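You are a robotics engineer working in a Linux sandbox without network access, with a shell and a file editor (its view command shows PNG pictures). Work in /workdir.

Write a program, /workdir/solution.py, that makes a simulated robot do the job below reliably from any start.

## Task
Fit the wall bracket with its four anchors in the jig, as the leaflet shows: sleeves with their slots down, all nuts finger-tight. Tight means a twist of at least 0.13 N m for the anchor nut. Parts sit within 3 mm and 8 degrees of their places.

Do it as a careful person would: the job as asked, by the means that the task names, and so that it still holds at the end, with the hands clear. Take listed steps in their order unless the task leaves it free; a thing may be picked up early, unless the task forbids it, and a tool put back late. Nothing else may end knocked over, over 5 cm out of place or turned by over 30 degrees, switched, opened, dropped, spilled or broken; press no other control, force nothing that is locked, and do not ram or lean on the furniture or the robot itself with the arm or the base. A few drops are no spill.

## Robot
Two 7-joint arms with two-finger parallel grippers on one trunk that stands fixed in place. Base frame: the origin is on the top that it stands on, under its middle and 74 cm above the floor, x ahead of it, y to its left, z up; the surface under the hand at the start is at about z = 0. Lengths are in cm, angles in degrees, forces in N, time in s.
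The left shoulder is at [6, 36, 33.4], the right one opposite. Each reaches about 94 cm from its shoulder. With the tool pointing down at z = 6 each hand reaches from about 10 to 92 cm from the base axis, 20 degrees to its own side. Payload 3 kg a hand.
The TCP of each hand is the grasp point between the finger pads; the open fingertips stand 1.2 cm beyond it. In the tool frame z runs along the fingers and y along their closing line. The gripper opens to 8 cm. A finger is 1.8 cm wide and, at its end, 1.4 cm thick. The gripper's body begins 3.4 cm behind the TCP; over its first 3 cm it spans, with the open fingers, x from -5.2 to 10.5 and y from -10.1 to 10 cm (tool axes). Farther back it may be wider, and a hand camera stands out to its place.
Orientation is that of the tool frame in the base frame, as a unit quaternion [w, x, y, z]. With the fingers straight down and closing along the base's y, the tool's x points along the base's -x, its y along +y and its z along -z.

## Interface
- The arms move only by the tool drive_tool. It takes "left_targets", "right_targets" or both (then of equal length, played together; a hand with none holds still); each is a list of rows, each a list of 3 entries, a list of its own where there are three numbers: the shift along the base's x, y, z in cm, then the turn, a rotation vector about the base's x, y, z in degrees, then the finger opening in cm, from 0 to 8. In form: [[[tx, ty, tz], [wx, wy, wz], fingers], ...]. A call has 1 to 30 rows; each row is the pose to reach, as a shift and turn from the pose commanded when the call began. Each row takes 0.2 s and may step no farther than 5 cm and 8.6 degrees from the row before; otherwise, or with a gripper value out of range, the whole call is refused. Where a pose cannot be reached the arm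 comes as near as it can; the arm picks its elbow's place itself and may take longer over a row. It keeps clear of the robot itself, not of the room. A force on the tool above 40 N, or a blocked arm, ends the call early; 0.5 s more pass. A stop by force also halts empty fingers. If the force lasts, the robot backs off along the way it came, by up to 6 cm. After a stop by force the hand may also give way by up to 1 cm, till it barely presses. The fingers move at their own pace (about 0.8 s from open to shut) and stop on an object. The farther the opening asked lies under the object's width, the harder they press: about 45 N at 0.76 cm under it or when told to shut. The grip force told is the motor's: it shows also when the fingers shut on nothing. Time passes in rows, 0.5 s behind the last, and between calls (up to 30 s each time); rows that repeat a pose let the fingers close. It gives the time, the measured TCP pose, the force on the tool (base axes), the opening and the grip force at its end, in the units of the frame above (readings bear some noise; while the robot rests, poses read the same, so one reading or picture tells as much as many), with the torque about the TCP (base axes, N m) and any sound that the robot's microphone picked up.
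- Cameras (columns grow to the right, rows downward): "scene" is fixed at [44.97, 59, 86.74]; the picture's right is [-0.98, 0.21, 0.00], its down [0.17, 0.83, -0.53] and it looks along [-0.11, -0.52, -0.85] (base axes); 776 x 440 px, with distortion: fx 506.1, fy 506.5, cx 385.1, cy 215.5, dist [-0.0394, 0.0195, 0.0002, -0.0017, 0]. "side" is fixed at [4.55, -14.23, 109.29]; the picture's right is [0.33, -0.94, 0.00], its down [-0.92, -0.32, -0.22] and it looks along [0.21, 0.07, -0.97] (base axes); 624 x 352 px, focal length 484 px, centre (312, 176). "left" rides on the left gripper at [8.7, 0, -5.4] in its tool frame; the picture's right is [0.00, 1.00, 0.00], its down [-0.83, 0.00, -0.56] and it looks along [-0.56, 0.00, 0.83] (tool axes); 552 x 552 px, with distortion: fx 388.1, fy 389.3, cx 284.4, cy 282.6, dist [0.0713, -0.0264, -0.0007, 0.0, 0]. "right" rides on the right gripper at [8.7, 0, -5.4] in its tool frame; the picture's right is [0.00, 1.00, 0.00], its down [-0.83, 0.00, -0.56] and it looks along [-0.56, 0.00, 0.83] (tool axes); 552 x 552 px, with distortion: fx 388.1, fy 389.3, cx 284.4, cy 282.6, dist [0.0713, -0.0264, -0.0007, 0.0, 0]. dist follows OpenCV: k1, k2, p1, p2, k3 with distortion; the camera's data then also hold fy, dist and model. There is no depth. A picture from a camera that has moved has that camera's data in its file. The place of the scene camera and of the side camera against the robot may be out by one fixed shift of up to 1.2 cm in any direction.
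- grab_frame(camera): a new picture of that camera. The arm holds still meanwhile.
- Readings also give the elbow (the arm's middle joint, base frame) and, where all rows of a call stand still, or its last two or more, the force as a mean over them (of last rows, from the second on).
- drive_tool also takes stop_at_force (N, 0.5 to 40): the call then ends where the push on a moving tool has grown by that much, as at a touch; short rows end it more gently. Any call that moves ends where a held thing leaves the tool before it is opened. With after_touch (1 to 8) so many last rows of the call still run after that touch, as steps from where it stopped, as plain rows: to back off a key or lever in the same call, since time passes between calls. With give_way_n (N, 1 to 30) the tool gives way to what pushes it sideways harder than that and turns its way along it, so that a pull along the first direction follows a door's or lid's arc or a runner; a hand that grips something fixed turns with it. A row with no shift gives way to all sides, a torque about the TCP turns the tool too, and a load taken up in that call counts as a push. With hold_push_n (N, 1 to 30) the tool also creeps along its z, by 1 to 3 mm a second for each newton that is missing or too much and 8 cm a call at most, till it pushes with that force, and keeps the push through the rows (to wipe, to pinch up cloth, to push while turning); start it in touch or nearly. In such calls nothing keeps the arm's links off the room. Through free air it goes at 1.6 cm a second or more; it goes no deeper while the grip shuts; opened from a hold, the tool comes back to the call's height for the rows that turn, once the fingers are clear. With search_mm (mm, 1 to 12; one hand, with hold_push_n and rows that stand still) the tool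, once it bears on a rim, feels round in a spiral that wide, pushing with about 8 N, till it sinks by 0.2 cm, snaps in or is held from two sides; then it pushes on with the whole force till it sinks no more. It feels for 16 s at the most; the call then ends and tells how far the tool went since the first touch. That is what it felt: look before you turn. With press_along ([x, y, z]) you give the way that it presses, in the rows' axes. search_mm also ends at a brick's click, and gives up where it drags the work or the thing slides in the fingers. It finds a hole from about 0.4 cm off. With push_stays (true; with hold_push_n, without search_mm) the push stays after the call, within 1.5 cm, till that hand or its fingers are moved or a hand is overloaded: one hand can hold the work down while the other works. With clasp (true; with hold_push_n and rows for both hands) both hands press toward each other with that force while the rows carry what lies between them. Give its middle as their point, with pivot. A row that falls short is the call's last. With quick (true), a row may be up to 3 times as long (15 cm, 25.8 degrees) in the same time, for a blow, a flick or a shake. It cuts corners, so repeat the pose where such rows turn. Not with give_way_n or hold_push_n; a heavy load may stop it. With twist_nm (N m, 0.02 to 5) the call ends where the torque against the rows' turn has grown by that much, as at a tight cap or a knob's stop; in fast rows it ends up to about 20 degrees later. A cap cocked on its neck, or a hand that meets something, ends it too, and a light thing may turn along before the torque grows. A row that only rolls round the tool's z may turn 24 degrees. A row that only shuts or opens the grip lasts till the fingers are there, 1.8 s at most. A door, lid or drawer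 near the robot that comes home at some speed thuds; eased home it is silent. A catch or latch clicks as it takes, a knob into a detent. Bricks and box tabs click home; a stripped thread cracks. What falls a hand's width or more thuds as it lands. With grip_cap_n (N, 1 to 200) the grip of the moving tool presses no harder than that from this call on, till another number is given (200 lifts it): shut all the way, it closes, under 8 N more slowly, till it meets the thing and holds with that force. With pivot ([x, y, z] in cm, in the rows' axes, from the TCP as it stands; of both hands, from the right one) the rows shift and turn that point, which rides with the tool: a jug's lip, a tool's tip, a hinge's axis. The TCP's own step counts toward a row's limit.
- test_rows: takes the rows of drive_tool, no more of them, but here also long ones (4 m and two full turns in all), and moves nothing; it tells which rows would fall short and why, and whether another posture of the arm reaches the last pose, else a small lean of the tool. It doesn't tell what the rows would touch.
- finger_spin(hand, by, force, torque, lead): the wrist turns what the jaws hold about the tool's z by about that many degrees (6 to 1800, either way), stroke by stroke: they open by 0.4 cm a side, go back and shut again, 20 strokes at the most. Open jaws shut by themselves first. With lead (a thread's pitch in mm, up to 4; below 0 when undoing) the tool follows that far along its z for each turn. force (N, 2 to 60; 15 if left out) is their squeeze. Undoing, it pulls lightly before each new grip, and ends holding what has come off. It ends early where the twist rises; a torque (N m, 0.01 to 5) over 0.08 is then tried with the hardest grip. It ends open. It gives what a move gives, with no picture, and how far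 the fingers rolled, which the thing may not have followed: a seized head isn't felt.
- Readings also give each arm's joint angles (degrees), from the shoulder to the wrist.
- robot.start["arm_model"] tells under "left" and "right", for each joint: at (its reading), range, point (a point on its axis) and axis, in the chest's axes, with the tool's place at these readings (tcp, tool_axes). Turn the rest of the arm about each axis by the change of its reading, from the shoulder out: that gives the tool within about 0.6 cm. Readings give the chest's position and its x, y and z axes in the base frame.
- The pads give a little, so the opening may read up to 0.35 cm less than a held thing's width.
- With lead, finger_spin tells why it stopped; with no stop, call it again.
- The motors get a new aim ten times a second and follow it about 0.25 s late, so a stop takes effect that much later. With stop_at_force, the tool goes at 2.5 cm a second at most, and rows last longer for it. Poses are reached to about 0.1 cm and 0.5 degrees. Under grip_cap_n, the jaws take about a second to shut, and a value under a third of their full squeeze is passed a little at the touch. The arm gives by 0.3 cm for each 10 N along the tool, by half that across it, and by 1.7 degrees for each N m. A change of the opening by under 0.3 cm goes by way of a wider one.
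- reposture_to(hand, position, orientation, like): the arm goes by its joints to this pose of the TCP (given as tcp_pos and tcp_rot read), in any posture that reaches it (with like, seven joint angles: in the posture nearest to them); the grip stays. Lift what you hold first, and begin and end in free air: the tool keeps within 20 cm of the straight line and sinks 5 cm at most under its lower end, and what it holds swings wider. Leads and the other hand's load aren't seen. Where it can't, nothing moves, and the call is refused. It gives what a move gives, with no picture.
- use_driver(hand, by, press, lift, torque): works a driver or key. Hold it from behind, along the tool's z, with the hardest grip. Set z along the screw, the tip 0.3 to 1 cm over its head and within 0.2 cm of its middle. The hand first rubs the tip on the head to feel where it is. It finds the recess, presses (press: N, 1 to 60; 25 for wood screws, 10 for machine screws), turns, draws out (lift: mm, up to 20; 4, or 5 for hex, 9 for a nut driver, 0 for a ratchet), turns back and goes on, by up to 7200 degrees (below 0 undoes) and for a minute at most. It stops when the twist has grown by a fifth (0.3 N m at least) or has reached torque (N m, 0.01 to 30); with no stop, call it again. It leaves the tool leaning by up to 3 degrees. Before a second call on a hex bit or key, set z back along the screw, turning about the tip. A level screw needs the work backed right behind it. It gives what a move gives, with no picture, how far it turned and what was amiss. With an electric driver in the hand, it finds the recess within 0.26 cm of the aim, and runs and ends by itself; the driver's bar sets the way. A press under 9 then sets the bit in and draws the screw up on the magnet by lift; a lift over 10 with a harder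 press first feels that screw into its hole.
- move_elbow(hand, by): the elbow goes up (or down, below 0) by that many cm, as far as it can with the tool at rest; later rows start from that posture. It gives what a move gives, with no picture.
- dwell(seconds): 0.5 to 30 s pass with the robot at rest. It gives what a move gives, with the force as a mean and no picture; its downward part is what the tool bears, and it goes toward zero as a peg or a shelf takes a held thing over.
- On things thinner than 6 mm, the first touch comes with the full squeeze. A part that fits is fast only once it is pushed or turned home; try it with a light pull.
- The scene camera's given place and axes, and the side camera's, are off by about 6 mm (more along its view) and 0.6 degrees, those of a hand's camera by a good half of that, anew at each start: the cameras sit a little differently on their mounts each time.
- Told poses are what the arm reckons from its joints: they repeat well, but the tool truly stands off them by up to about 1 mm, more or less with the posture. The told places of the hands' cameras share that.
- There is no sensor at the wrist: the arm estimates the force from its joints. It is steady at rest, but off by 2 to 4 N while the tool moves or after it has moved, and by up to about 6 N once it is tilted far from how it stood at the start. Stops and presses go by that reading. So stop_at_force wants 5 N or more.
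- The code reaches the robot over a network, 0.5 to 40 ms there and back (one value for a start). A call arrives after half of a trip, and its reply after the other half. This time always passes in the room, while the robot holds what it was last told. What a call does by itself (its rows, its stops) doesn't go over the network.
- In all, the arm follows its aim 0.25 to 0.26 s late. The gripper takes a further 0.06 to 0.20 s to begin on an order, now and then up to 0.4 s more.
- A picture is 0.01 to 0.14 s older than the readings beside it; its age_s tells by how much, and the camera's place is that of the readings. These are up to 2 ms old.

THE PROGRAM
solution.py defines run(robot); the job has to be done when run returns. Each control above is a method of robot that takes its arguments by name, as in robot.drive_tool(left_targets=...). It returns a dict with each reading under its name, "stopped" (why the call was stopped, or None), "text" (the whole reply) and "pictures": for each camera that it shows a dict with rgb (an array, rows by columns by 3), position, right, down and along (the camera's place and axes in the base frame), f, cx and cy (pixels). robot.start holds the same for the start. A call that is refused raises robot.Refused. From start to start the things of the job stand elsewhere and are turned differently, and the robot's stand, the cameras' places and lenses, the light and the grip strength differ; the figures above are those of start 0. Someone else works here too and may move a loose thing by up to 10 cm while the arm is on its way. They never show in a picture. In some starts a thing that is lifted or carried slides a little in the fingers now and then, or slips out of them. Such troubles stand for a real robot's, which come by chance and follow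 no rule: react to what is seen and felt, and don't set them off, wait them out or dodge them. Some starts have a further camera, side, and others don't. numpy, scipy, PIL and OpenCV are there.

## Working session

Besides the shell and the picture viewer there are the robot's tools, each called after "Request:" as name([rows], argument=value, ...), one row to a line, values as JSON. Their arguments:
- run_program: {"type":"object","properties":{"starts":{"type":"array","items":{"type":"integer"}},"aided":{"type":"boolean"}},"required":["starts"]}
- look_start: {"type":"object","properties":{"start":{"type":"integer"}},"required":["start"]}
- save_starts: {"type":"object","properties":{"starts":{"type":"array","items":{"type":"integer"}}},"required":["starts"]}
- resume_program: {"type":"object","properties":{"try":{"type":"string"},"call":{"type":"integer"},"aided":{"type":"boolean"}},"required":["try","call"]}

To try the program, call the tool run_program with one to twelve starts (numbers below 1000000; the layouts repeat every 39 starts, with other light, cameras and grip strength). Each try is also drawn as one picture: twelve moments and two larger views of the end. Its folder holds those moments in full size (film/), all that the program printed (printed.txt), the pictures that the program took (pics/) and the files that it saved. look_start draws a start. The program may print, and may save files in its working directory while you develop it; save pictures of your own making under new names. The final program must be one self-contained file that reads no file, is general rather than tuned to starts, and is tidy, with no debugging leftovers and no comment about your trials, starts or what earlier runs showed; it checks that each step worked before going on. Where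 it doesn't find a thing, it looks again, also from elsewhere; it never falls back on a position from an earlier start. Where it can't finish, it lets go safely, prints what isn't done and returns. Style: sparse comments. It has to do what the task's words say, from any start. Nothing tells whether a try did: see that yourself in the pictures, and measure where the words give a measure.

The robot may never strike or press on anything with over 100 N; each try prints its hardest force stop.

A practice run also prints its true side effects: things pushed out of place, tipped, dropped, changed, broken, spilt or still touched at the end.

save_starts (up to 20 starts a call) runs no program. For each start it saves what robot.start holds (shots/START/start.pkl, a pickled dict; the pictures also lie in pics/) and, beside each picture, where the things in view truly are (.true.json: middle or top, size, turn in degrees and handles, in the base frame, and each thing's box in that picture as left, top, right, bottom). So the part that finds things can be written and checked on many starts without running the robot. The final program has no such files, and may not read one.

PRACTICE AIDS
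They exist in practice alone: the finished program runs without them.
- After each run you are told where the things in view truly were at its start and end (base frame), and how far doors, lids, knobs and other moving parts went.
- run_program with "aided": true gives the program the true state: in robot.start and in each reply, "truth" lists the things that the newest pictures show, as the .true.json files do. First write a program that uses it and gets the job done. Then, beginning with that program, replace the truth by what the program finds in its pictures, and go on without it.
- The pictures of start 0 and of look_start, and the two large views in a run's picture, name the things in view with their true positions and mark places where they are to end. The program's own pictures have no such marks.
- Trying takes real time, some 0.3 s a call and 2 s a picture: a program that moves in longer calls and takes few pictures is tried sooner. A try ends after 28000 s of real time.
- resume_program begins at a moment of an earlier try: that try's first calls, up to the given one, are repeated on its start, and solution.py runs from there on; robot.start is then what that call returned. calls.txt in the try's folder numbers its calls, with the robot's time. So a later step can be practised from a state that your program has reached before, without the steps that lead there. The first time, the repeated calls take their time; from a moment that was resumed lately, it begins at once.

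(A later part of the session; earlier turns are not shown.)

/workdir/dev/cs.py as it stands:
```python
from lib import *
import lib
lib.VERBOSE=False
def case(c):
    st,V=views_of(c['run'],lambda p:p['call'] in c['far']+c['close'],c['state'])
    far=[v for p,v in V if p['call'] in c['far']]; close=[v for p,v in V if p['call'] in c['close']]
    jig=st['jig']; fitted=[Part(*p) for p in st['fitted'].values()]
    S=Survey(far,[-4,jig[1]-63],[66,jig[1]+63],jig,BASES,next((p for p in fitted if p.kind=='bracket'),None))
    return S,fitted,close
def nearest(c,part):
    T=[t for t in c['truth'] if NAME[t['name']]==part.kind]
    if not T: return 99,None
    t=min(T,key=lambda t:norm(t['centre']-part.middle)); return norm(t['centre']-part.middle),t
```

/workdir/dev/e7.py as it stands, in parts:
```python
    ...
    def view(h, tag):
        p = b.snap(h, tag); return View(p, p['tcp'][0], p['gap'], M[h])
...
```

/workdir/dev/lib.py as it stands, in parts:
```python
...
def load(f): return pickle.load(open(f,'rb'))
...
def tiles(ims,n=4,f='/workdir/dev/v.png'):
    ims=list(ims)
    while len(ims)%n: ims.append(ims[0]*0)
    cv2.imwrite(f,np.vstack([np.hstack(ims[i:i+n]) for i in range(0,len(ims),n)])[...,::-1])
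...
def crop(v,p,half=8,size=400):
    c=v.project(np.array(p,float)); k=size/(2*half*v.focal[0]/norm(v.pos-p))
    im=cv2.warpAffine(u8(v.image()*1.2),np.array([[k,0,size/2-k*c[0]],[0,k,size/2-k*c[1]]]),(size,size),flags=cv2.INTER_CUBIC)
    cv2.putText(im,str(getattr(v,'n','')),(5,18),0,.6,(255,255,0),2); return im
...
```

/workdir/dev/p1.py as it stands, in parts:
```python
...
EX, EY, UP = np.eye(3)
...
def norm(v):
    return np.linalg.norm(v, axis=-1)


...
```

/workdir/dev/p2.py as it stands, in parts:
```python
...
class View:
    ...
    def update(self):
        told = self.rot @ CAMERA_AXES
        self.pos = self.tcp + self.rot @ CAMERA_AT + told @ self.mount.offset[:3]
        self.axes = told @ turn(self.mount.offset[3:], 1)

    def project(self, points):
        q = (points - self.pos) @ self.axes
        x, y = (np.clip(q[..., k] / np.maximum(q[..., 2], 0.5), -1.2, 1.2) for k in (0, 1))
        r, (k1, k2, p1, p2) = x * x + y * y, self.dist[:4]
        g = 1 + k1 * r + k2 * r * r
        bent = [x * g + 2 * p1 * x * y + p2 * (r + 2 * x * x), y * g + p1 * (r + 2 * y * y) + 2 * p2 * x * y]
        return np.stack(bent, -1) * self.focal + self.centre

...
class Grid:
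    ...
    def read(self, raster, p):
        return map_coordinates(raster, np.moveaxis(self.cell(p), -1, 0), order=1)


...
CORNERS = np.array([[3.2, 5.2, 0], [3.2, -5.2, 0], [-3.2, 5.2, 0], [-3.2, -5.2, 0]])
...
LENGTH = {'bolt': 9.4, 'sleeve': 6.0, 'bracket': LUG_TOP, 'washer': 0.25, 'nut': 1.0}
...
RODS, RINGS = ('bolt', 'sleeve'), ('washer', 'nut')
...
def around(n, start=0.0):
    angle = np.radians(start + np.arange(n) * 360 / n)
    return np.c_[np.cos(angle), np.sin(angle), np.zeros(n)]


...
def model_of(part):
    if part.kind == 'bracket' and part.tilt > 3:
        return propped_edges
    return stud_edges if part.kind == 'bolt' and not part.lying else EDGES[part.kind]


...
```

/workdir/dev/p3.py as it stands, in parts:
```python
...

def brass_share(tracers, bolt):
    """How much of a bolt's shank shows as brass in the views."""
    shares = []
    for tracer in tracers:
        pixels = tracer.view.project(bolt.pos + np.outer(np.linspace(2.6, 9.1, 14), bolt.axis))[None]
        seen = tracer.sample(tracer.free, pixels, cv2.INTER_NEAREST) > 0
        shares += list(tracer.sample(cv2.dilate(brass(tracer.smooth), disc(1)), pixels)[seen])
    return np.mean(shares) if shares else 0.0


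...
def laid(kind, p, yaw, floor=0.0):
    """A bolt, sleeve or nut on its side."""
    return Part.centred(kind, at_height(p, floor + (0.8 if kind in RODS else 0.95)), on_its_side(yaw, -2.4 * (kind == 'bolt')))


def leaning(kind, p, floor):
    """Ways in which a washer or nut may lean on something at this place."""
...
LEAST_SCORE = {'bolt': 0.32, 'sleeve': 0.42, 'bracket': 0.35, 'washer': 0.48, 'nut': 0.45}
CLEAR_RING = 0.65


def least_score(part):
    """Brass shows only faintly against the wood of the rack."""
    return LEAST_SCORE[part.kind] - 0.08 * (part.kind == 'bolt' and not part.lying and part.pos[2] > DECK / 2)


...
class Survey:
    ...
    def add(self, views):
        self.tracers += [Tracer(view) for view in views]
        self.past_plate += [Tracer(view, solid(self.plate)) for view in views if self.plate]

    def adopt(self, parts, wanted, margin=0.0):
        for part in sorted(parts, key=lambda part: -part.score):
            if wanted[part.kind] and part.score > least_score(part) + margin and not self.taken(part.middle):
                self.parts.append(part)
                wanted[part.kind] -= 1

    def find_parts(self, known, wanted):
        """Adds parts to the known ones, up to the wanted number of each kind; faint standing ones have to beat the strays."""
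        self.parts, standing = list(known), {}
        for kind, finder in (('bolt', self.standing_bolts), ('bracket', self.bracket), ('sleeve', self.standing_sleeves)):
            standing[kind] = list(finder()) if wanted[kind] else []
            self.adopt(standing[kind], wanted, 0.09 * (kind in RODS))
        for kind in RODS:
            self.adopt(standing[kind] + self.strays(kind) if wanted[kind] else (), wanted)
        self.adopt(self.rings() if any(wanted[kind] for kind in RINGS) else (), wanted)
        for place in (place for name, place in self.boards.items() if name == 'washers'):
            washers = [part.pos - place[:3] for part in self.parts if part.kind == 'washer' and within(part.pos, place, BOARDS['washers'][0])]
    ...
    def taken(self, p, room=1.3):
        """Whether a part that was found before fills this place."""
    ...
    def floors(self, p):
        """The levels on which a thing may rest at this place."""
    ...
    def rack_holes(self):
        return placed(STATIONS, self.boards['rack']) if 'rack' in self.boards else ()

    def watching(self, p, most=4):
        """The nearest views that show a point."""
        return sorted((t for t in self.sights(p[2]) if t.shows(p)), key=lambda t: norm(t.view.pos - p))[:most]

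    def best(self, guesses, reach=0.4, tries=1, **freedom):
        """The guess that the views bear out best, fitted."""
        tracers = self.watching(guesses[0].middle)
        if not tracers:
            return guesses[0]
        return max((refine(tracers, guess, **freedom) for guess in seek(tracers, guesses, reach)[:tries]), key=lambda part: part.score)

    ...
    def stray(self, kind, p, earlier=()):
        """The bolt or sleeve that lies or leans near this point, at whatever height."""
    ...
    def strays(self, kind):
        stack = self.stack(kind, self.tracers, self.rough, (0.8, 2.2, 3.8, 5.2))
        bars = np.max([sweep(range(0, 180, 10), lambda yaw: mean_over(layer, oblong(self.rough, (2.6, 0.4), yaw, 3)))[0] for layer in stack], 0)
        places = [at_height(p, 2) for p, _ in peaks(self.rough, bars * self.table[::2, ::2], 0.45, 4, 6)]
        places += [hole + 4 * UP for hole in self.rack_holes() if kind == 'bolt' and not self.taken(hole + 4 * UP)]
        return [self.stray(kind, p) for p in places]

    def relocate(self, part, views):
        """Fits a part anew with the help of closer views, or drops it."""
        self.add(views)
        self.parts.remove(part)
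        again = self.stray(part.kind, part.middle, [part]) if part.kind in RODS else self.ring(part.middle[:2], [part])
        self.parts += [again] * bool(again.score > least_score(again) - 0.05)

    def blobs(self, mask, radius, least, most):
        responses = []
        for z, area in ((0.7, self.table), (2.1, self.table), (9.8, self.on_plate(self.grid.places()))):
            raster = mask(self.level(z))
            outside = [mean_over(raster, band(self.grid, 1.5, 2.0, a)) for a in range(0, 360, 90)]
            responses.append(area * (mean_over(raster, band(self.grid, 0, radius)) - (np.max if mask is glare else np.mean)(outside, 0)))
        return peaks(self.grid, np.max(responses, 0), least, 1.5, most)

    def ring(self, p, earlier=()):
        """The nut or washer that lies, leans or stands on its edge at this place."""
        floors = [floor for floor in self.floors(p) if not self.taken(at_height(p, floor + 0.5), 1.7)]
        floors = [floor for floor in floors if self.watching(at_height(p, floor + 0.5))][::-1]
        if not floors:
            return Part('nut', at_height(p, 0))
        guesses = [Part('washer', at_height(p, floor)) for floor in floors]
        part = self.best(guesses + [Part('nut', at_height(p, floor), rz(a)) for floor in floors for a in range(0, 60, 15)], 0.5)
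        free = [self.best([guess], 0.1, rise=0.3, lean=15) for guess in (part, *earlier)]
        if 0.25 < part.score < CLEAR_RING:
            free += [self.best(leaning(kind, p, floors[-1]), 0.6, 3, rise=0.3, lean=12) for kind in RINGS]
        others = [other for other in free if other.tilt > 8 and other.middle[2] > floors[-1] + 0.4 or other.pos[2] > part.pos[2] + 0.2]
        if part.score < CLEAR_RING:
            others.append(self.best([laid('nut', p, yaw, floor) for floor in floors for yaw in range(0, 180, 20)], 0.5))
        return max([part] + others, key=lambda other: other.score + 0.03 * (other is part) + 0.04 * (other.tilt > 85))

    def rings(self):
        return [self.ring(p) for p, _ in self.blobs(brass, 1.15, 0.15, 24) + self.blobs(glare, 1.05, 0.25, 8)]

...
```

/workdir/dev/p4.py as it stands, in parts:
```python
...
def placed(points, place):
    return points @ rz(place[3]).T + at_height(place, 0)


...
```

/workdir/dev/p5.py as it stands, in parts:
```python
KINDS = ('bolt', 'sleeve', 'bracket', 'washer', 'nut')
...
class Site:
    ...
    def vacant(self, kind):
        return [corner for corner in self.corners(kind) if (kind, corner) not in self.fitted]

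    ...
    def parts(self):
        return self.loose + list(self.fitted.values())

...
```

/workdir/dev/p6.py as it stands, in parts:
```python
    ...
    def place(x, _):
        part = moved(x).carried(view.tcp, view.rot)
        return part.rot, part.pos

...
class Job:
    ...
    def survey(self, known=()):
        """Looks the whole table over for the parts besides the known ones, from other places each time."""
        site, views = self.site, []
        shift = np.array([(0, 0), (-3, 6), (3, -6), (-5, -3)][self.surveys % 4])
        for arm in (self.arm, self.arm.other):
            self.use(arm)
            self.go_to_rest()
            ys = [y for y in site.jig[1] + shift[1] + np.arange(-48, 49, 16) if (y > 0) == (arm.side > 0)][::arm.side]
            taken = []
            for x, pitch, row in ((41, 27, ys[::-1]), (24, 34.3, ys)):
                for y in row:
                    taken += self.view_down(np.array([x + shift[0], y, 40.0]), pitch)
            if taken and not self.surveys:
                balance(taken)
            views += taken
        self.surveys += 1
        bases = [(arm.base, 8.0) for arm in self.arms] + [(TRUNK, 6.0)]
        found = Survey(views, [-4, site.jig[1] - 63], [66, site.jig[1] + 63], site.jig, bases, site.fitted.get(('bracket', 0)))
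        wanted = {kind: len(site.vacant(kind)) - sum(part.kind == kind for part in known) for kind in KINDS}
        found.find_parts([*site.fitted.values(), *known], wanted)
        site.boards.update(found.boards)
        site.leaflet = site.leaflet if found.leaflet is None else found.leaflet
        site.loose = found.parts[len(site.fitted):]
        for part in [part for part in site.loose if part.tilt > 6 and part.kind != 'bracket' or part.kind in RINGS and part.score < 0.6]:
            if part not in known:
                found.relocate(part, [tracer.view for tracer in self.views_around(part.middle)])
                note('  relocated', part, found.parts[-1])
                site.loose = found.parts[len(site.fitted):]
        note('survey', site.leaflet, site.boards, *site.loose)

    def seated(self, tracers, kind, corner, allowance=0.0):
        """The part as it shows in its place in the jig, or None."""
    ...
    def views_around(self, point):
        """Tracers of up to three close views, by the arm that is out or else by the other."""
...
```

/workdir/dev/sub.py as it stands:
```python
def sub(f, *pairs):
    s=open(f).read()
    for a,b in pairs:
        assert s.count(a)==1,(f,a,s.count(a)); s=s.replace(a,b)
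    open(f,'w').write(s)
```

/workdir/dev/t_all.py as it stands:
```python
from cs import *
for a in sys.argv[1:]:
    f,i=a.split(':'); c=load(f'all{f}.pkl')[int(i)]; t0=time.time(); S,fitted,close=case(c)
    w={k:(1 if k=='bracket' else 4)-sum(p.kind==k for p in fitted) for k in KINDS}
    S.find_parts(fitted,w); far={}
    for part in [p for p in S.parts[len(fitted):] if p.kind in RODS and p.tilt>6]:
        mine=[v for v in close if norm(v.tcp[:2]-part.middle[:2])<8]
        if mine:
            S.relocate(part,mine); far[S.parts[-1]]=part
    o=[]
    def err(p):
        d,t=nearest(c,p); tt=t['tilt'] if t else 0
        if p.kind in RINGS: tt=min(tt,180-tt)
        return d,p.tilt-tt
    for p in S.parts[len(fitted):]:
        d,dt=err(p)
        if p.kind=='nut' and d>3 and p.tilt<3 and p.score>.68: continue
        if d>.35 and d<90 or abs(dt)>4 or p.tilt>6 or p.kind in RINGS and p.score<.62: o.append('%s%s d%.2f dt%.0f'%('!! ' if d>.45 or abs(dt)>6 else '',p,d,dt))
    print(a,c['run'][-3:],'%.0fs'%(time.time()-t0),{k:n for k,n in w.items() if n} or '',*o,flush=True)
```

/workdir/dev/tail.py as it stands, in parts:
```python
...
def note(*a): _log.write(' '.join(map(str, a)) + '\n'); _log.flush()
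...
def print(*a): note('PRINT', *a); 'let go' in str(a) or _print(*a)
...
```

View /workdir/dev/v.png

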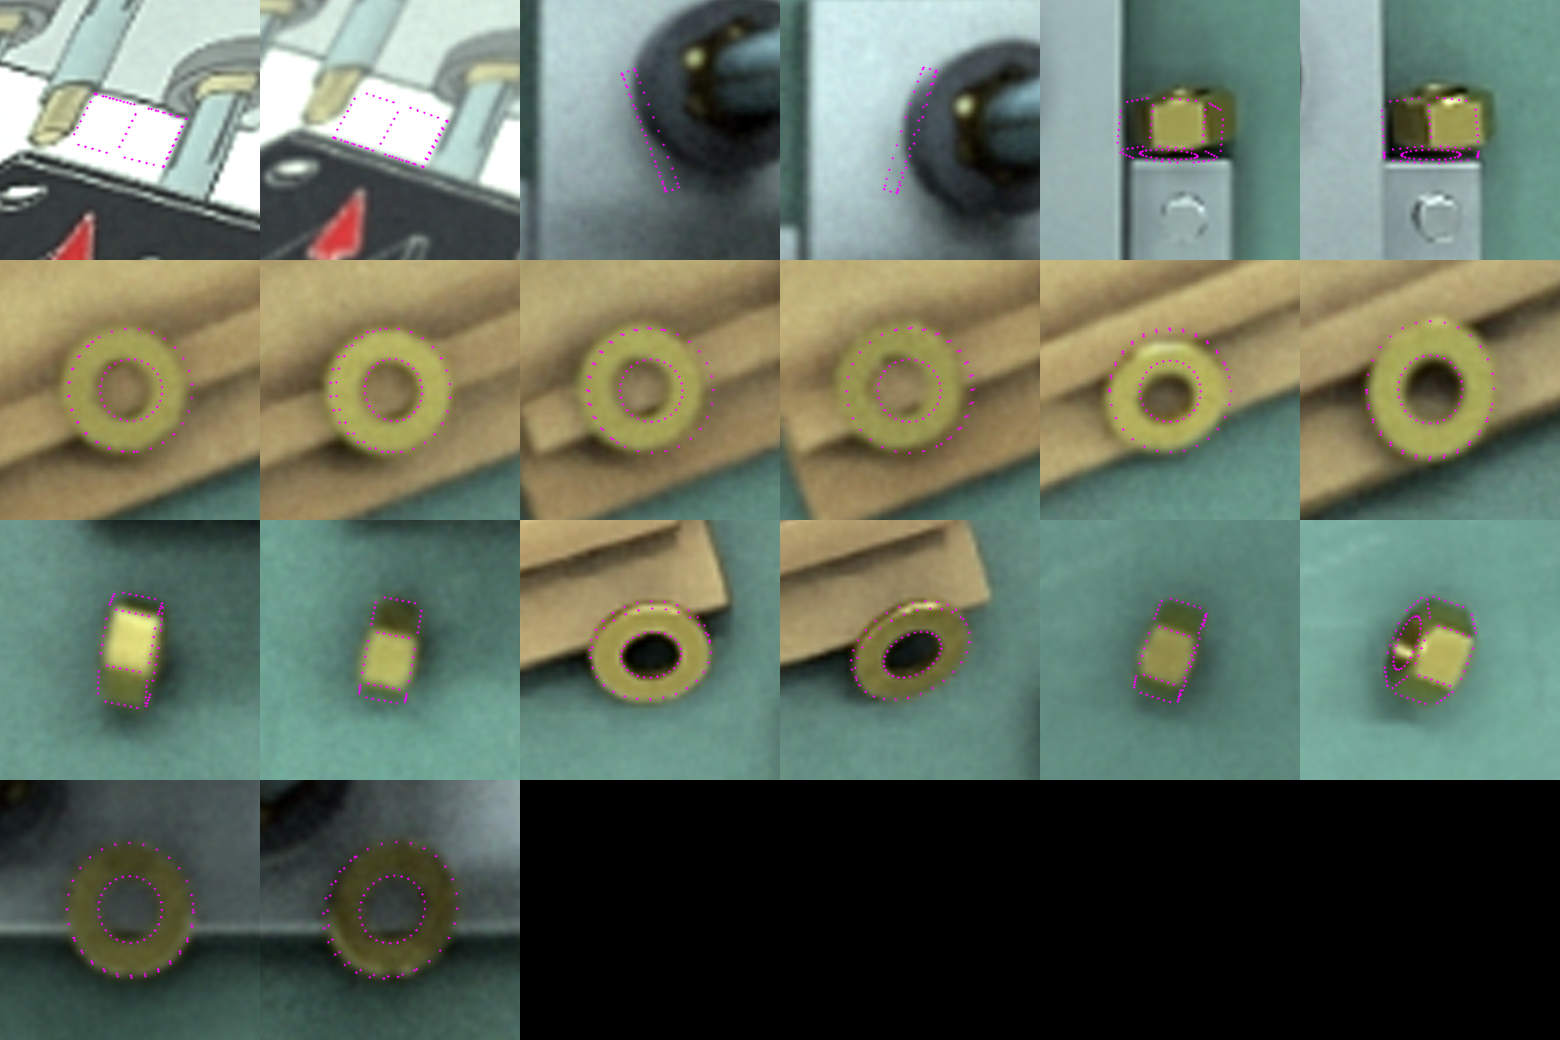

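```bash
cd /workdir/dev; python3 - <<'E'
from sub import sub
sub('p3.py',("""def brass_share(tracers, bolt):
    \"\"\"How much of a bolt's shank shows as brass in the views.\"\"\"
    shares = []
    for tracer in tracers:
        pixels = tracer.view.project(bolt.pos + np.outer(np.linspace(2.6, 9.1, 14), bolt.axis))[None]
""","""def brass_share(tracers, part):
    \"\"\"How much of a bolt's shank, or of a nut or washer, shows as brass in the views.\"\"\"
    shares, own = [], np.outer(np.linspace(2.6, 9.1, 14), UP) if part.kind == 'bolt' else 0.85 * around(12) + UP * LENGTH[part.kind] / 2
    for tracer in tracers:
        pixels = tracer.view.project(own @ part.rot.T + part.pos)[None]
"""),
("""        free = [self.best([guess], 0.1, rise=0.3, lean=15) for guess in (part, *earlier)]
        if 0.25 < part.score < CLEAR_RING:
            free += [self.best(leaning(kind, p, floors[-1]), 0.6, 3, rise=0.3, lean=12) for kind in RINGS]
        others = [other for other in free if other.tilt > 8 and other.middle[2] > floors[-1] + 0.4 or other.pos[2] > part.pos[2] + 0.2]
        if part.score < CLEAR_RING:
            others.append(self.best([laid('nut', p, yaw, floor) for floor in floors for yaw in range(0, 180, 20)], 0.5))
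        return max(""","""        free, tracers = [self.best([guess], 0.1, rise=0.3, lean=15) for guess in (part, *earlier)], self.watching(part.middle)
        others = [other for other in free if other.pos[2] > part.pos[2] + (0.05 if other.tilt > 8 else 0.2) or other.tilt > 20]
        if part.score < 0.65 and brass_share(tracers, part) > 0.3:
            others.append(self.best([laid('nut', p, yaw, floor) for floor in floors for yaw in range(0, 180, 20)], 0.5))
            propped = [self.best(leaning(kind, p, floors[-1]), 0.6, 3, rise=0.3, lean=12) for kind in RINGS if len(tracers) > 1]
            others += [other for other in propped if other.tilt > 17 and brass_share(tracers, other) > 0.6]
        return max("""),
("CLEAR_RING = 0.65\n",""),
("""    def adopt(self, parts, wanted, margin=0.0):
        for part in sorted(parts, key=lambda part: -part.score):
            if wanted[part.kind] and part.score > least_score(part) + margin and not self.taken(part.middle):
                self.parts.append(part)
                wanted[part.kind] -= 1

    def find_parts(self, known, wanted):
        \"\"\"Adds parts to the known ones, up to the wanted number of each kind; faint standing ones have to beat the strays.\"\"\"
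        self.parts, standing = list(known), {}
        for kind, finder in (('bolt', self.standing_bolts), ('bracket', self.bracket), ('sleeve', self.standing_sleeves)):
            standing[kind] = list(finder()) if wanted[kind] else []
            self.adopt(standing[kind], wanted, 0.09 * (kind in RODS))
        for kind in RODS:
            self.adopt(standing[kind] + self.strays(kind) if wanted[kind] else (), wanted)
        self.adopt(self.rings() if any(wanted[kind] for kind in RINGS) else (), wanted)
""","""    def find_parts(self, known, wanted, look_closer):
        \"\"\"Adds parts to the known ones, up to the wanted number of each kind; look_closer gives more views of a place.\"\"\"
        self.parts, standing = list(known), {}

        def fills_a_gap(part, margin):
            return wanted[part.kind] and part.score > least_score(part) + margin and not self.taken(part.middle)

        def adopt(parts, margin=0.0):
            for part in (part for part in sorted(parts, key=lambda part: -part.score) if fills_a_gap(part, margin)):
                if part.tilt > 6 and part.kind != 'bracket' or part.kind in RINGS and part.score < 0.56:
                    self.add(look_closer(part.middle))
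                    note('  doubtful', part)
                    part = self.stray(part.kind, part.middle, [part]) if part.kind in RODS else self.ring(part.middle[:2], [part])
                    note('  relocated', part)
                if fills_a_gap(part, -0.05):
                    self.parts.append(part)
                    wanted[part.kind] -= 1

        for kind, finder in (('bolt', self.standing_bolts), ('bracket', self.bracket), ('sleeve', self.standing_sleeves)):
            standing[kind] = list(finder()) if wanted[kind] else []
            adopt(standing[kind], 0.09 * (kind in RODS))
        for kind in RODS:
            adopt(standing[kind] + self.strays(kind) if wanted[kind] else ())
        adopt(self.rings() if any(wanted[kind] for kind in RINGS) else ())
"""))
s=open('p3.py').read(); a=s.index("    def relocate(self"); b=s.index("    def blobs(self"); open('p3.py','w').write(s[:a]+s[b:])
s=open('p6.py').read(); a=s.index("        wanted = {kind: len(site.vacant"); b=s.index("        note('survey'")
open('p6.py','w').write(s[:a]+"""        site.boards.update(found.boards)
        site.leaflet = site.leaflet if found.leaflet is None else found.leaflet

        def look_closer(point):
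            site.loose = found.parts[len(site.fitted):]
            return [tracer.view for tracer in self.views_around(point)]

        wanted = {kind: len(site.vacant(kind)) - sum(part.kind == kind for part in known) for kind in KINDS}
        found.find_parts([*site.fitted.values(), *known], wanted, look_closer)
        site.loose = found.parts[len(site.fitted):]
"""+s[b:])
sub('t_all.py',("""    S.find_parts(fitted,w); far={}
    for part in [p for p in S.parts[len(fitted):] if p.kind in RODS and p.tilt>6]:
        mine=[v for v in close if norm(v.tcp[:2]-part.middle[:2])<8]
        if mine:
            S.relocate(part,mine); far[S.parts[-1]]=part
    o=[]
""","""    asked=[]; S.find_parts(fitted,w,lambda p:asked.append(p) or [v for v in close if norm(v.tcp[:2]-p[:2])<8])
    o=['asked %d'%len(asked)]
"""))
E
sed -n '/def survey/,/def seated/p' p6.py; grep -n "Survey\|survey" mock.py
```

```text
    def survey(self, known=()):
        """Looks the whole table over for the parts besides the known ones, from other places each time."""
        site, views = self.site, []
        shift = np.array([(0, 0), (-3, 6), (3, -6), (-5, -3)][self.surveys % 4])
        for arm in (self.arm, self.arm.other):
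            self.use(arm)
            self.go_to_rest()
            ys = [y for y in site.jig[1] + shift[1] + np.arange(-48, 49, 16) if (y > 0) == (arm.side > 0)][::arm.side]
            taken = []
            for x, pitch, row in ((41, 27, ys[::-1]), (24, 34.3, ys)):
                for y in row:
                    taken += self.view_down(np.array([x + shift[0], y, 40.0]), pitch)
            if taken and not self.surveys:
                balance(taken)
            views += taken
        self.surveys += 1
        bases = [(arm.base, 8.0) for arm in self.arms] + [(TRUNK, 6.0)]
        found = Survey(views, [-4, site.jig[1] - 63], [66, site.jig[1] + 63], site.jig, bases, site.fitted.get(('bracket', 0)))
        site.boards.update(found.boards)
        site.leaflet = site.leaflet if found.leaflet is None else found.leaflet

        def look_closer(point):
            site.loose = found.parts[len(site.fitted):]
            return [tracer.view for tracer in self.views_around(point)]

        wanted = {kind: len(site.vacant(kind)) - sum(part.kind == kind for part in known) for kind in KINDS}
        found.find_parts([*site.fitted.values(), *known], wanted, look_closer)
        site.loose = found.parts[len(site.fitted):]
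        note('survey', site.leaflet, site.boards, *site.loose)

    def seated(self, tracers, kind, corner, allowance=0.0):
35:    job.survey=lambda known=():None; job.surveys=1
```

```bash
cd /workdir/runs; python3 - <<'E'
import glob,re,numpy as np
S={}
for f in glob.glob('02[0-6]_*/log.txt')+glob.glob('01[5-9]_*/log.txt'):
    for l in open(f):
        if l.startswith('survey'):
            for k,t,s in re.findall(r'<(\w+) \[[^\]]*\] y\S+ t(\d+) s([\d.]+)>',l): S.setdefault(k,[]).append(float(s))
            break
for k,v in S.items(): v=np.array(v); print(k,len(v),np.percentile(v,[0,1,5,10,25,50]), (v<.66).mean(), (v<.56).mean())
E
cd ../dev; (timeout 500 python3 t_all.py 26:{0,6,9,11,15,16,20,21,22,23,42,55,57} > a.txt 2>&1 & timeout 500 python3 t_all.py 25:{14,15,18,26,28,71,73} 24:{0,2,4,11,13,16} > b.txt 2>&1; wait); cat a.txt b.txt | cut -c1-250
```

```text
bolt 224 [0.36   0.38   0.4115 0.45   0.5    0.57  ] 0.71875 0.45982142857142855
bracket 56 [0.48   0.48   0.4975 0.52   0.55   0.58  ] 1.0 0.3392857142857143
sleeve 223 [0.44   0.4766 0.55   0.58   0.62   0.65  ] 0.5112107623318386 0.06278026905829596
nut 224 [0.57 0.6  0.65 0.68 0.71 0.76] 0.0625 0.0
washer 221 [0.52 0.58 0.63 0.65 0.7  0.73] 0.11312217194570136 0.00904977375565611
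26:0 548 11s  asked 0
26:6 548 23s  asked 2 <sleeve [37.61 11.23  1.45] y89 t75 s0.64> d0.12 dt0 <washer [ 29.45 -36.43   1.88] y1 t21 s0.75> d0.09 dt-5
26:9 548 18s  asked 1 <sleeve [37.57 11.21  1.37] y90 t75 s0.61> d0.14 dt0 !! <washer [ 29.55 -36.43   2.07] y0 t0 s0.66> d0.24 dt-26
26:11 553 12s  asked 0
26:15 553 23s {'bolt': 1} asked 0
26:16 553 24s  asked 1 !! <bolt [21.53 34.11  6.01] y-71 t139 s0.35> d0.43 dt106
26:20 553 27s {'bolt': 1} asked 1 <bolt [27.65  9.85  1.86] y91 t95 s0.59> d0.15 dt-0
26:21 553 26s  asked 2 <bolt [22.43 12.11  2.  ] y124 t107 s0.59> d0.09 dt-2 !! <bolt [24.07 16.55  2.94] y91 t77 s0.55> d0.24 dt11
26:22 553 26s {'bolt': 1} asked 1 <bolt [22.42 12.12  2.  ] y124 t108 s0.61> d0.09 dt-1
26:23 553 25s  asked 2 <bolt [ 36.91 -43.55   0.81] y90 t92 s0.61> d0.05 dt0 <bolt [24.36 16.27  2.72] y94 t71 s0.52> d0.28 dt4
26:42 562 9s  asked 1 <nut [42.44  4.77  0.91] y71 t92 s0.54> d0.10 dt2
26:55 567 9s  asked 1 <washer [ 25.52 -14.25   0.9 ] y-3 t43 s0.72> d0.13 dt1
26:57 567 9s  asked 1 <washer [ 25.48 -14.31   0.8 ] y43 t45 s0.72> d0.13 dt3
25:14 514 18s  asked 1 <washer [ 26.68 -14.71   1.57] y75 t25 s0.65> d0.26 dt2 <washer [ 30.29 -27.5    2.11] y0 t0 s0.59> d0.13 dt0
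25:15 514 9s  asked 0 !! <washer [ 26.64 -14.68   1.33] y0 t0 s0.64> d0.48 dt-23
25:18 514 14s {'washer': 1} asked 1 !! <nut [36.24 -4.96  0.81] y78 t92 s0.53> d17.15 dt92
25:26 514 13s {'washer': 1} asked 1 !! <nut [36.67 -5.04  0.82] y81 t91 s0.54> d17.37 dt91
25:28 514 13s {'nut': 1} asked 1 <washer [32.9   0.73  1.27] y0 t0 s0.51> d0.20 dt0
25:71 543 23s  asked 2 <sleeve [35.8   8.88  1.11] y-3 t91 s0.67> d0.41 dt1 <nut [29.9  -1.65  1.07] y3 t89 s0.60> d0.13 dt-1
25:73 543 36s  asked 3 <bolt [ 17.09 -11.87   0.75] y-167 t92 s0.66> d0.10 dt0 <sleeve [ 41.97 -43.82   0.83] y-90 t90 s0.61> d0.11 dt-0 <nut [ 36.11 -49.95   0.96] y60 t90 s0.56> d0.07 dt0
24:0 431 11s  asked 0
24:2 431 25s  asked 2 <bolt [21.62 10.08  2.46] y140 t70 s0.57> d0.05 dt0 <nut [ 49.95 -20.03   0.94] y150 t90 s0.57> d0.10 dt0
24:4 431 29s  asked 3 <bolt [21.6  10.06  2.38] y139 t70 s0.61> d0.12 dt0 <bolt [39.69  0.54  1.46] y13 t101 s0.64> d0.06 dt-1 <nut [ 49.98 -20.05   0.9 ] y152 t93 s0.58> d0.14 dt3
24:11 432 8s  asked 1 <nut [30.99  6.34  0.67] y47 t19 s0.74> d0.16 dt1
24:13 432 22s  asked 2 <bolt [32.02 21.52  1.89] y-73 t92 s0.62> d0.16 dt0 <bolt [23.33 34.05  5.81] y-14 t22 s0.58> d0.32 dt4
24:16 432 22s  asked 1 <bolt [23.34 33.98  6.01] y-12 t22 s0.50> d0.30 dt4
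```

```bash
cd /workdir/dev; cat > t_one2.py <<'E'
from cs import *
lib.VERBOSE=True; ims=[]
for a in sys.argv[1:]:
    f,i=a.split(':'); c=load(f'all{f}.pkl')[int(i)]; S,fitted,close=case(c); print('==',a,[(t['centre'],t['yaw'],t['tilt']) for t in c['truth'] if 'bolt' in t['name'] and t['tilt']>5], 'holes',S.rack_holes())
    w={k:0 for k in KINDS}; w['bolt']=4-sum(p.kind=='bolt' for p in fitted)
    S.find_parts(fitted,w,lambda p:[]); print(S.parts[len(fitted):])
    t=[t for t in c['truth'] if 'bolt' in t['name'] and 5<t['tilt']<80][0]; P=np.array(t['centre'])
    ims+=[crop(t.view,P,7,260) for t in (S.watching(P,6)*6)[:6]]
tiles(ims,6)
E
python3 t_one2.py 26:15 26:16 26:20 26:22 | cut -c1-230
```

```text
== 26:15 [([21.6, 34.0, 5.6], -72.0, 32)] holes [[23.53 22.08  0.  ]
 [23.01 27.06  0.  ]
 [22.5  32.03  0.  ]
 [21.98 37.    0.  ]]
   stray [21.67 33.34  2.  ] <bolt [21.97 33.94  6.25] y126 t34 s0.80> <bolt [21.97 33.94  5.2 ] y120 t42 s0.76>
   stray [ 29.67 -24.66   2.  ] <bolt [ 30.57 -26.16   2.05] y108 t90 s0.53> <bolt [ 30.57 -26.16   1.7 ] y108 t82 s0.50>
   stray [23.53 22.08  4.  ] <bolt [25.63 23.88  1.7 ] y96 t90 s0.21> <bolt [25.93 24.48  1.  ] y96 t82 s0.20>
   stray [23.01 27.06  4.  ] <bolt [22.41 30.06  6.25] y-84 t66 s0.47> <bolt [22.41 30.06  3.45] y96 t90 s0.46>
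   stray [22.5  32.03  4.  ] <bolt [21.9  33.83  6.25] y126 t34 s0.80> <bolt [21.9  33.83  5.2 ] y120 t42 s0.76>
[<bolt [21.99 37.04  5.85] y0 t0 s0.48>]
== 26:16 [([21.5, 34.0, 5.6], -77.0, 33)] holes [[23.52 22.06  0.  ]
 [23.01 27.03  0.  ]
 [22.49 32.01  0.  ]
 [21.98 36.98  0.  ]]
   stray [22. 33.  2.] <bolt [21.7  33.9   6.25] y120 t42 s0.82> <bolt [21.4  33.9   5.55] y114 t42 s0.79>
   stray [ 29.67 -24.66   2.  ] <bolt [ 29.97 -27.06   4.15] y84 t34 s0.52> <bolt [ 29.67 -26.46   2.05] y96 t90 s0.50>
   stray [23.52 22.06  4.  ] <bolt [25.62 23.86  2.05] y96 t90 s0.22> <bolt [25.62 23.86  2.4 ] y96 t82 s0.21>
   stray [23.01 27.03  4.  ] <bolt [22.41 30.03  6.25] y-102 t42 s0.43> <bolt [22.11 30.03  6.25] y-108 t42 s0.42>
   stray [22.49 32.01  4.  ] <bolt [21.59 33.81  5.9 ] y120 t42 s0.82> <bolt [21.59 34.11  5.9 ] y126 t42 s0.81>
  doubtful <bolt [21.59 34.08  6.25] y-70 t139 s0.40>
   stray [21.59 34.08  6.25] <bolt [21.89 34.08  5.9 ] y120 t42 s0.83> <bolt [22.49 32.58  5.55] y144 t18 s0.82>
  relocated <bolt [21.53 34.11  6.01] y-71 t139 s0.35>
[<bolt [22.01 37.03  5.89] y-0 t0 s0.45>, <bolt [21.53 34.11  6.01] y-71 t139 s0.35>]
== 26:20 [([23.6, 9.3, 6.0], 151.0, 15), ([27.6, 9.9, 2.0], 8.0, 95)] holes [[23.52 22.07  0.  ]
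 [23.01 27.04  0.  ]
 [22.49 32.01  0.  ]
 [21.97 36.99  0.  ]]
   stray [27.67 11.34  2.  ] <bolt [27.67  9.84  1.35] y90 t90 s0.97> <bolt [27.97  9.84  2.05] y96 t90 s0.97>
   stray [ 29.67 -24.66   2.  ] <bolt [ 29.67 -26.46   2.05] y96 t90 s0.51> <bolt [ 29.97 -27.06   4.15] y84 t34 s0.51>
   stray [23.52 22.07  4.  ] <bolt [25.62 23.87  2.05] y96 t90 s0.23> <bolt [25.62 23.87  2.4 ] y96 t82 s0.21>
   stray [23.01 27.04  4.  ] <bolt [25.71 24.04  2.4 ] y96 t90 s0.22> <bolt [25.71 24.04  2.75] y96 t82 s0.21>
   stray [22.49 32.01  4.  ] <bolt [21.89 35.01  2.05] y90 t82 s0.19> <bolt [21.89 35.01  2.75] y84 t90 s0.18>
   stray [21.97 36.99  4.  ] <bolt [21.67 35.79  1.  ] y96 t90 s0.20> <bolt [21.97 35.49  2.05] y90 t90 s0.19>
  doubtful <bolt [27.7   9.84  1.8 ] y91 t94 s0.58>
   stray [27.7   9.84  1.8 ] <bolt [27.7   9.84  1.7 ] y90 t90 s0.98> <bolt [28.    9.84  2.05] y96 t90 s0.96>
  relocated <bolt [27.69  9.82  1.84] y91 t94 s0.59>
[<bolt [27.69  9.82  1.84] y91 t94 s0.59>]
== 26:22 [([24.1, 16.5, 2.7], 93.0, 66), ([22.4, 12.2, 2.0], -88.0, 109)] holes [[23.54 22.09  0.  ]
 [23.02 27.07  0.  ]
 [22.5  32.04  0.  ]
 [21.99 37.01  0.  ]]
   stray [24.33 15.    2.  ] <bolt [24.33 16.5   3.1 ] y90 t74 s0.97> <bolt [22.53 12.3   1.7 ] y-54 t74 s0.96>
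   stray [ 29.67 -24.66   2.  ] <bolt [ 28.47 -22.86   4.5 ] y-6 t18 s0.65> <bolt [ 28.77 -22.86   5.2 ] y-24 t26 s0.65>
   stray [23.54 22.09  4.  ] <bolt [24.14 19.39  4.15] y84 t34 s0.63> <bolt [24.14 19.09  4.15] y84 t42 s0.62>
   stray [23.02 27.07  4.  ] <bolt [25.72 24.37  2.4 ] y96 t90 s0.22> <bolt [25.72 24.07  2.4 ] y96 t82 s0.21>
   stray [22.5  32.04  4.  ] <bolt [22.2  35.04  2.4 ] y90 t66 s0.18> <bolt [22.2  35.04  2.75] y84 t66 s0.18>
   stray [21.99 37.01  4.  ] <bolt [21.99 35.51  2.05] y90 t82 s0.20> <bolt [21.99 35.51  2.4 ] y90 t90 s0.20>
  doubtful <bolt [22.46 12.14  1.9 ] y124 t108 s0.61>
   stray [22.46 12.14  1.9 ] <bolt [22.76 12.14  2.05] y-54 t74 s0.96> <bolt [22.76 12.14  2.05] y-54 t82 s0.94>
  relocated <bolt [22.46 12.14  1.9 ] y124 t108 s0.61>
[<bolt [22.46 12.14  1.9 ] y124 t108 s0.61>]
```

View /workdir/dev/v.png

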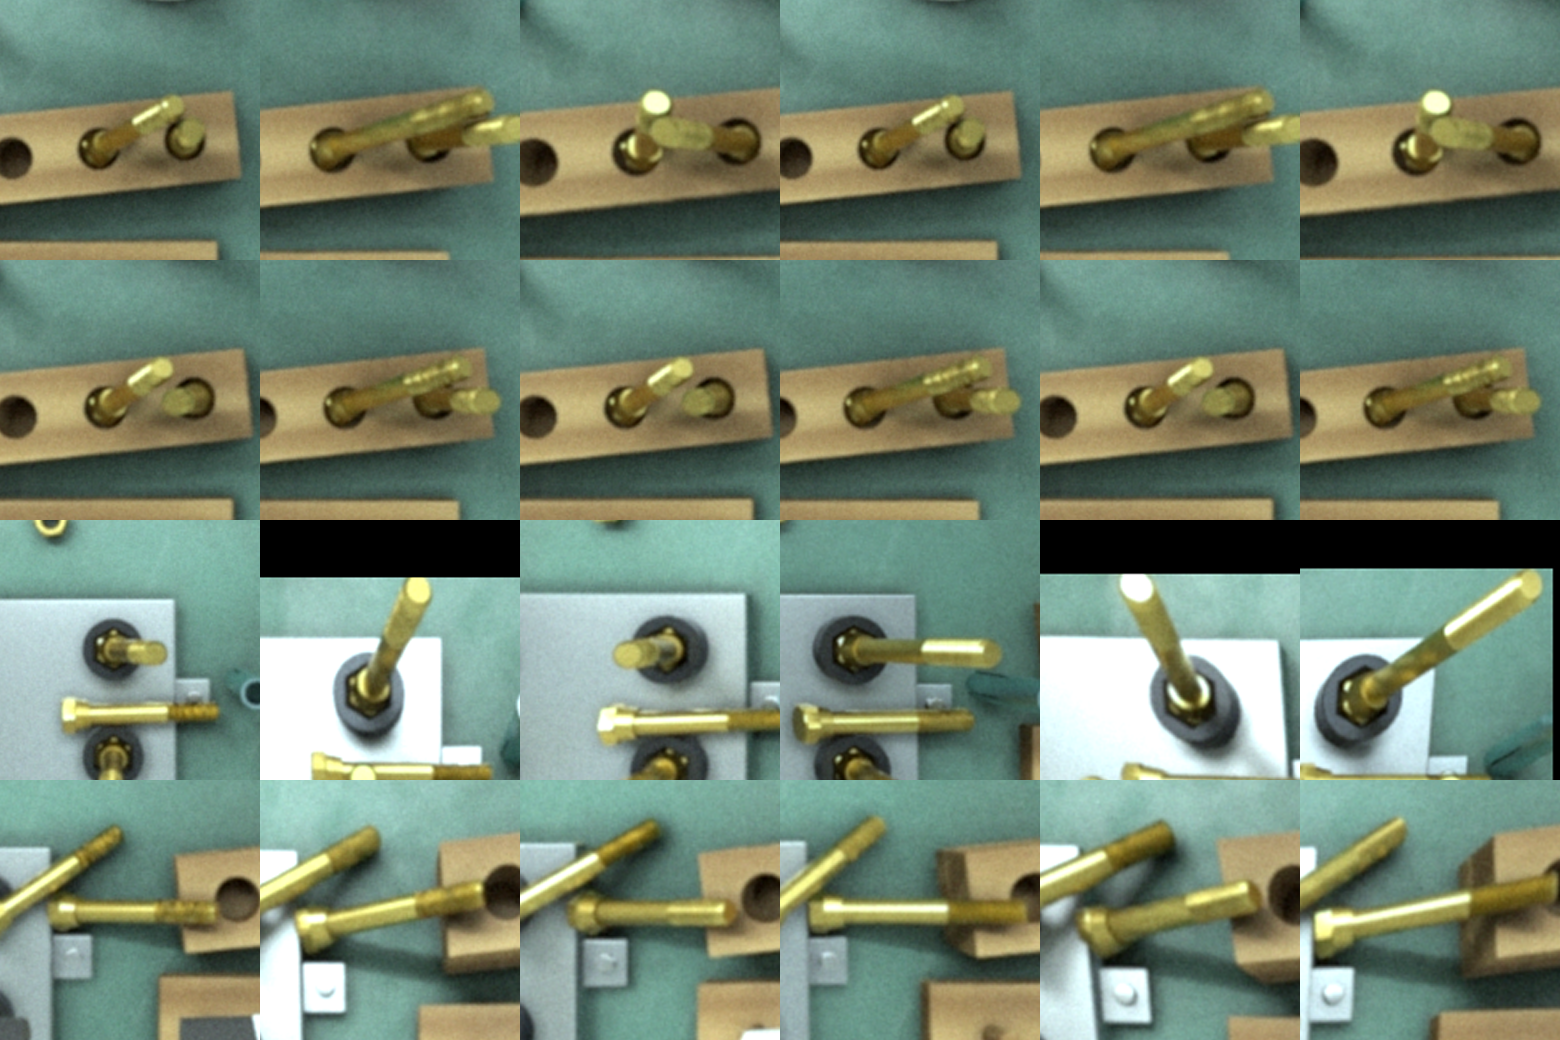

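```bash
cd /workdir/dev; python3 - <<'E'
from sub import sub
sub('p2.py',("return stud_edges if part.kind == 'bolt' and not part.lying else","return stud_edges if part.kind == 'bolt' and part.tilt < 45 else"))
sub('p3.py',("""        for kind in RODS:
            adopt(standing[kind] + self.strays(kind) if wanted[kind] else ())
""","""        for kind in RODS:
            count = None
            while wanted[kind] and len(self.parts) != count:
                count = len(self.parts)
                adopt(standing[kind] + self.strays(kind))
"""),
("""        places += [hole + 4 * UP for hole in self.rack_holes() if kind == 'bolt' and not self.taken(hole + 4 * UP)]
""","""        holes = [*self.rack_holes(), *placed(CORNERS, self.jig)] if kind == 'bolt' else ()
        places += [hole + 4 * UP for hole in holes if not self.taken(hole + 4 * UP)]
"""))
E
(timeout 500 python3 t_all.py 26:{15,16,17,18,20,22,2,3} > a.txt 2>&1 & timeout 500 python3 t_all.py 25:{54,55,56} 24:{13,14,16,19,22} > b.txt 2>&1; wait); cat a.txt b.txt | cut -c1-250
```

```text
26:15 553 18s  asked 1 !! <bolt [22.02 33.69  5.95] y116 t39 s0.43> d0.63 dt7
26:16 553 19s  asked 1 !! <bolt [21.91 33.53  5.11] y119 t41 s0.47> d0.80 dt8
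26:17 553 19s  asked 1 <bolt [21.81 33.86  5.75] y120 t37 s0.46> d0.37 dt4
26:18 553 27s  asked 1 <bolt [21.52 33.9   5.52] y114 t34 s0.55> d0.13 dt0
26:20 553 30s  asked 2 <bolt [23.65  9.23  5.94] y117 t15 s0.65> d0.11 dt0 <bolt [27.65  9.86  1.95] y91 t94 s0.63> d0.08 dt-1
26:22 553 48s  asked 2 <bolt [22.42 12.12  2.  ] y124 t108 s0.61> d0.09 dt-1 !! <bolt [24.08 16.52  2.86] y91 t79 s0.52> d0.16 dt13
26:2 548 33s  asked 1 <bolt [13.32  7.81  5.52] y-177 t34 s0.66> d0.14 dt-1
26:3 548 23s  asked 1 <sleeve [30.29 13.98  0.72] y77 t90 s0.52> d0.30 dt-0
25:54 533 27s  asked 2 !! <bolt [21.41 35.98  6.08] y142 t26 s0.55> d0.55 dt7 <sleeve [29.08 36.79  0.84] y172 t89 s0.66> d0.12 dt-1
25:55 533 32s  asked 3 <bolt [21.1  36.35  5.8 ] y144 t20 s0.65> d0.14 dt0 <bolt [15.83  9.23  0.7 ] y124 t92 s0.62> d0.13 dt-0 <sleeve [29.12 36.88  0.63] y171 t89 s0.74> d0.17 dt-1
25:56 533 32s  asked 2 <bolt [21.13 36.34  5.89] y146 t21 s0.61> d0.15 dt1 <sleeve [29.08 36.82  0.89] y172 t89 s0.66> d0.13 dt-1
24:13 432 32s  asked 2 <bolt [32.02 21.52  1.89] y-73 t92 s0.62> d0.16 dt0 !! <bolt [23.36 34.31  5.85] y-22 t23 s0.59> d0.48 dt5
24:14 432 29s  asked 1 <bolt [23.64 33.98  5.83] y-12 t18 s0.57> d0.11 dt0
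24:16 432 29s  asked 1 <bolt [23.65 33.96  5.85] y-8 t18 s0.57> d0.09 dt0
24:19 432 17s {'sleeve': 1} asked 0
24:22 432 17s {'sleeve': 1} asked 0
```

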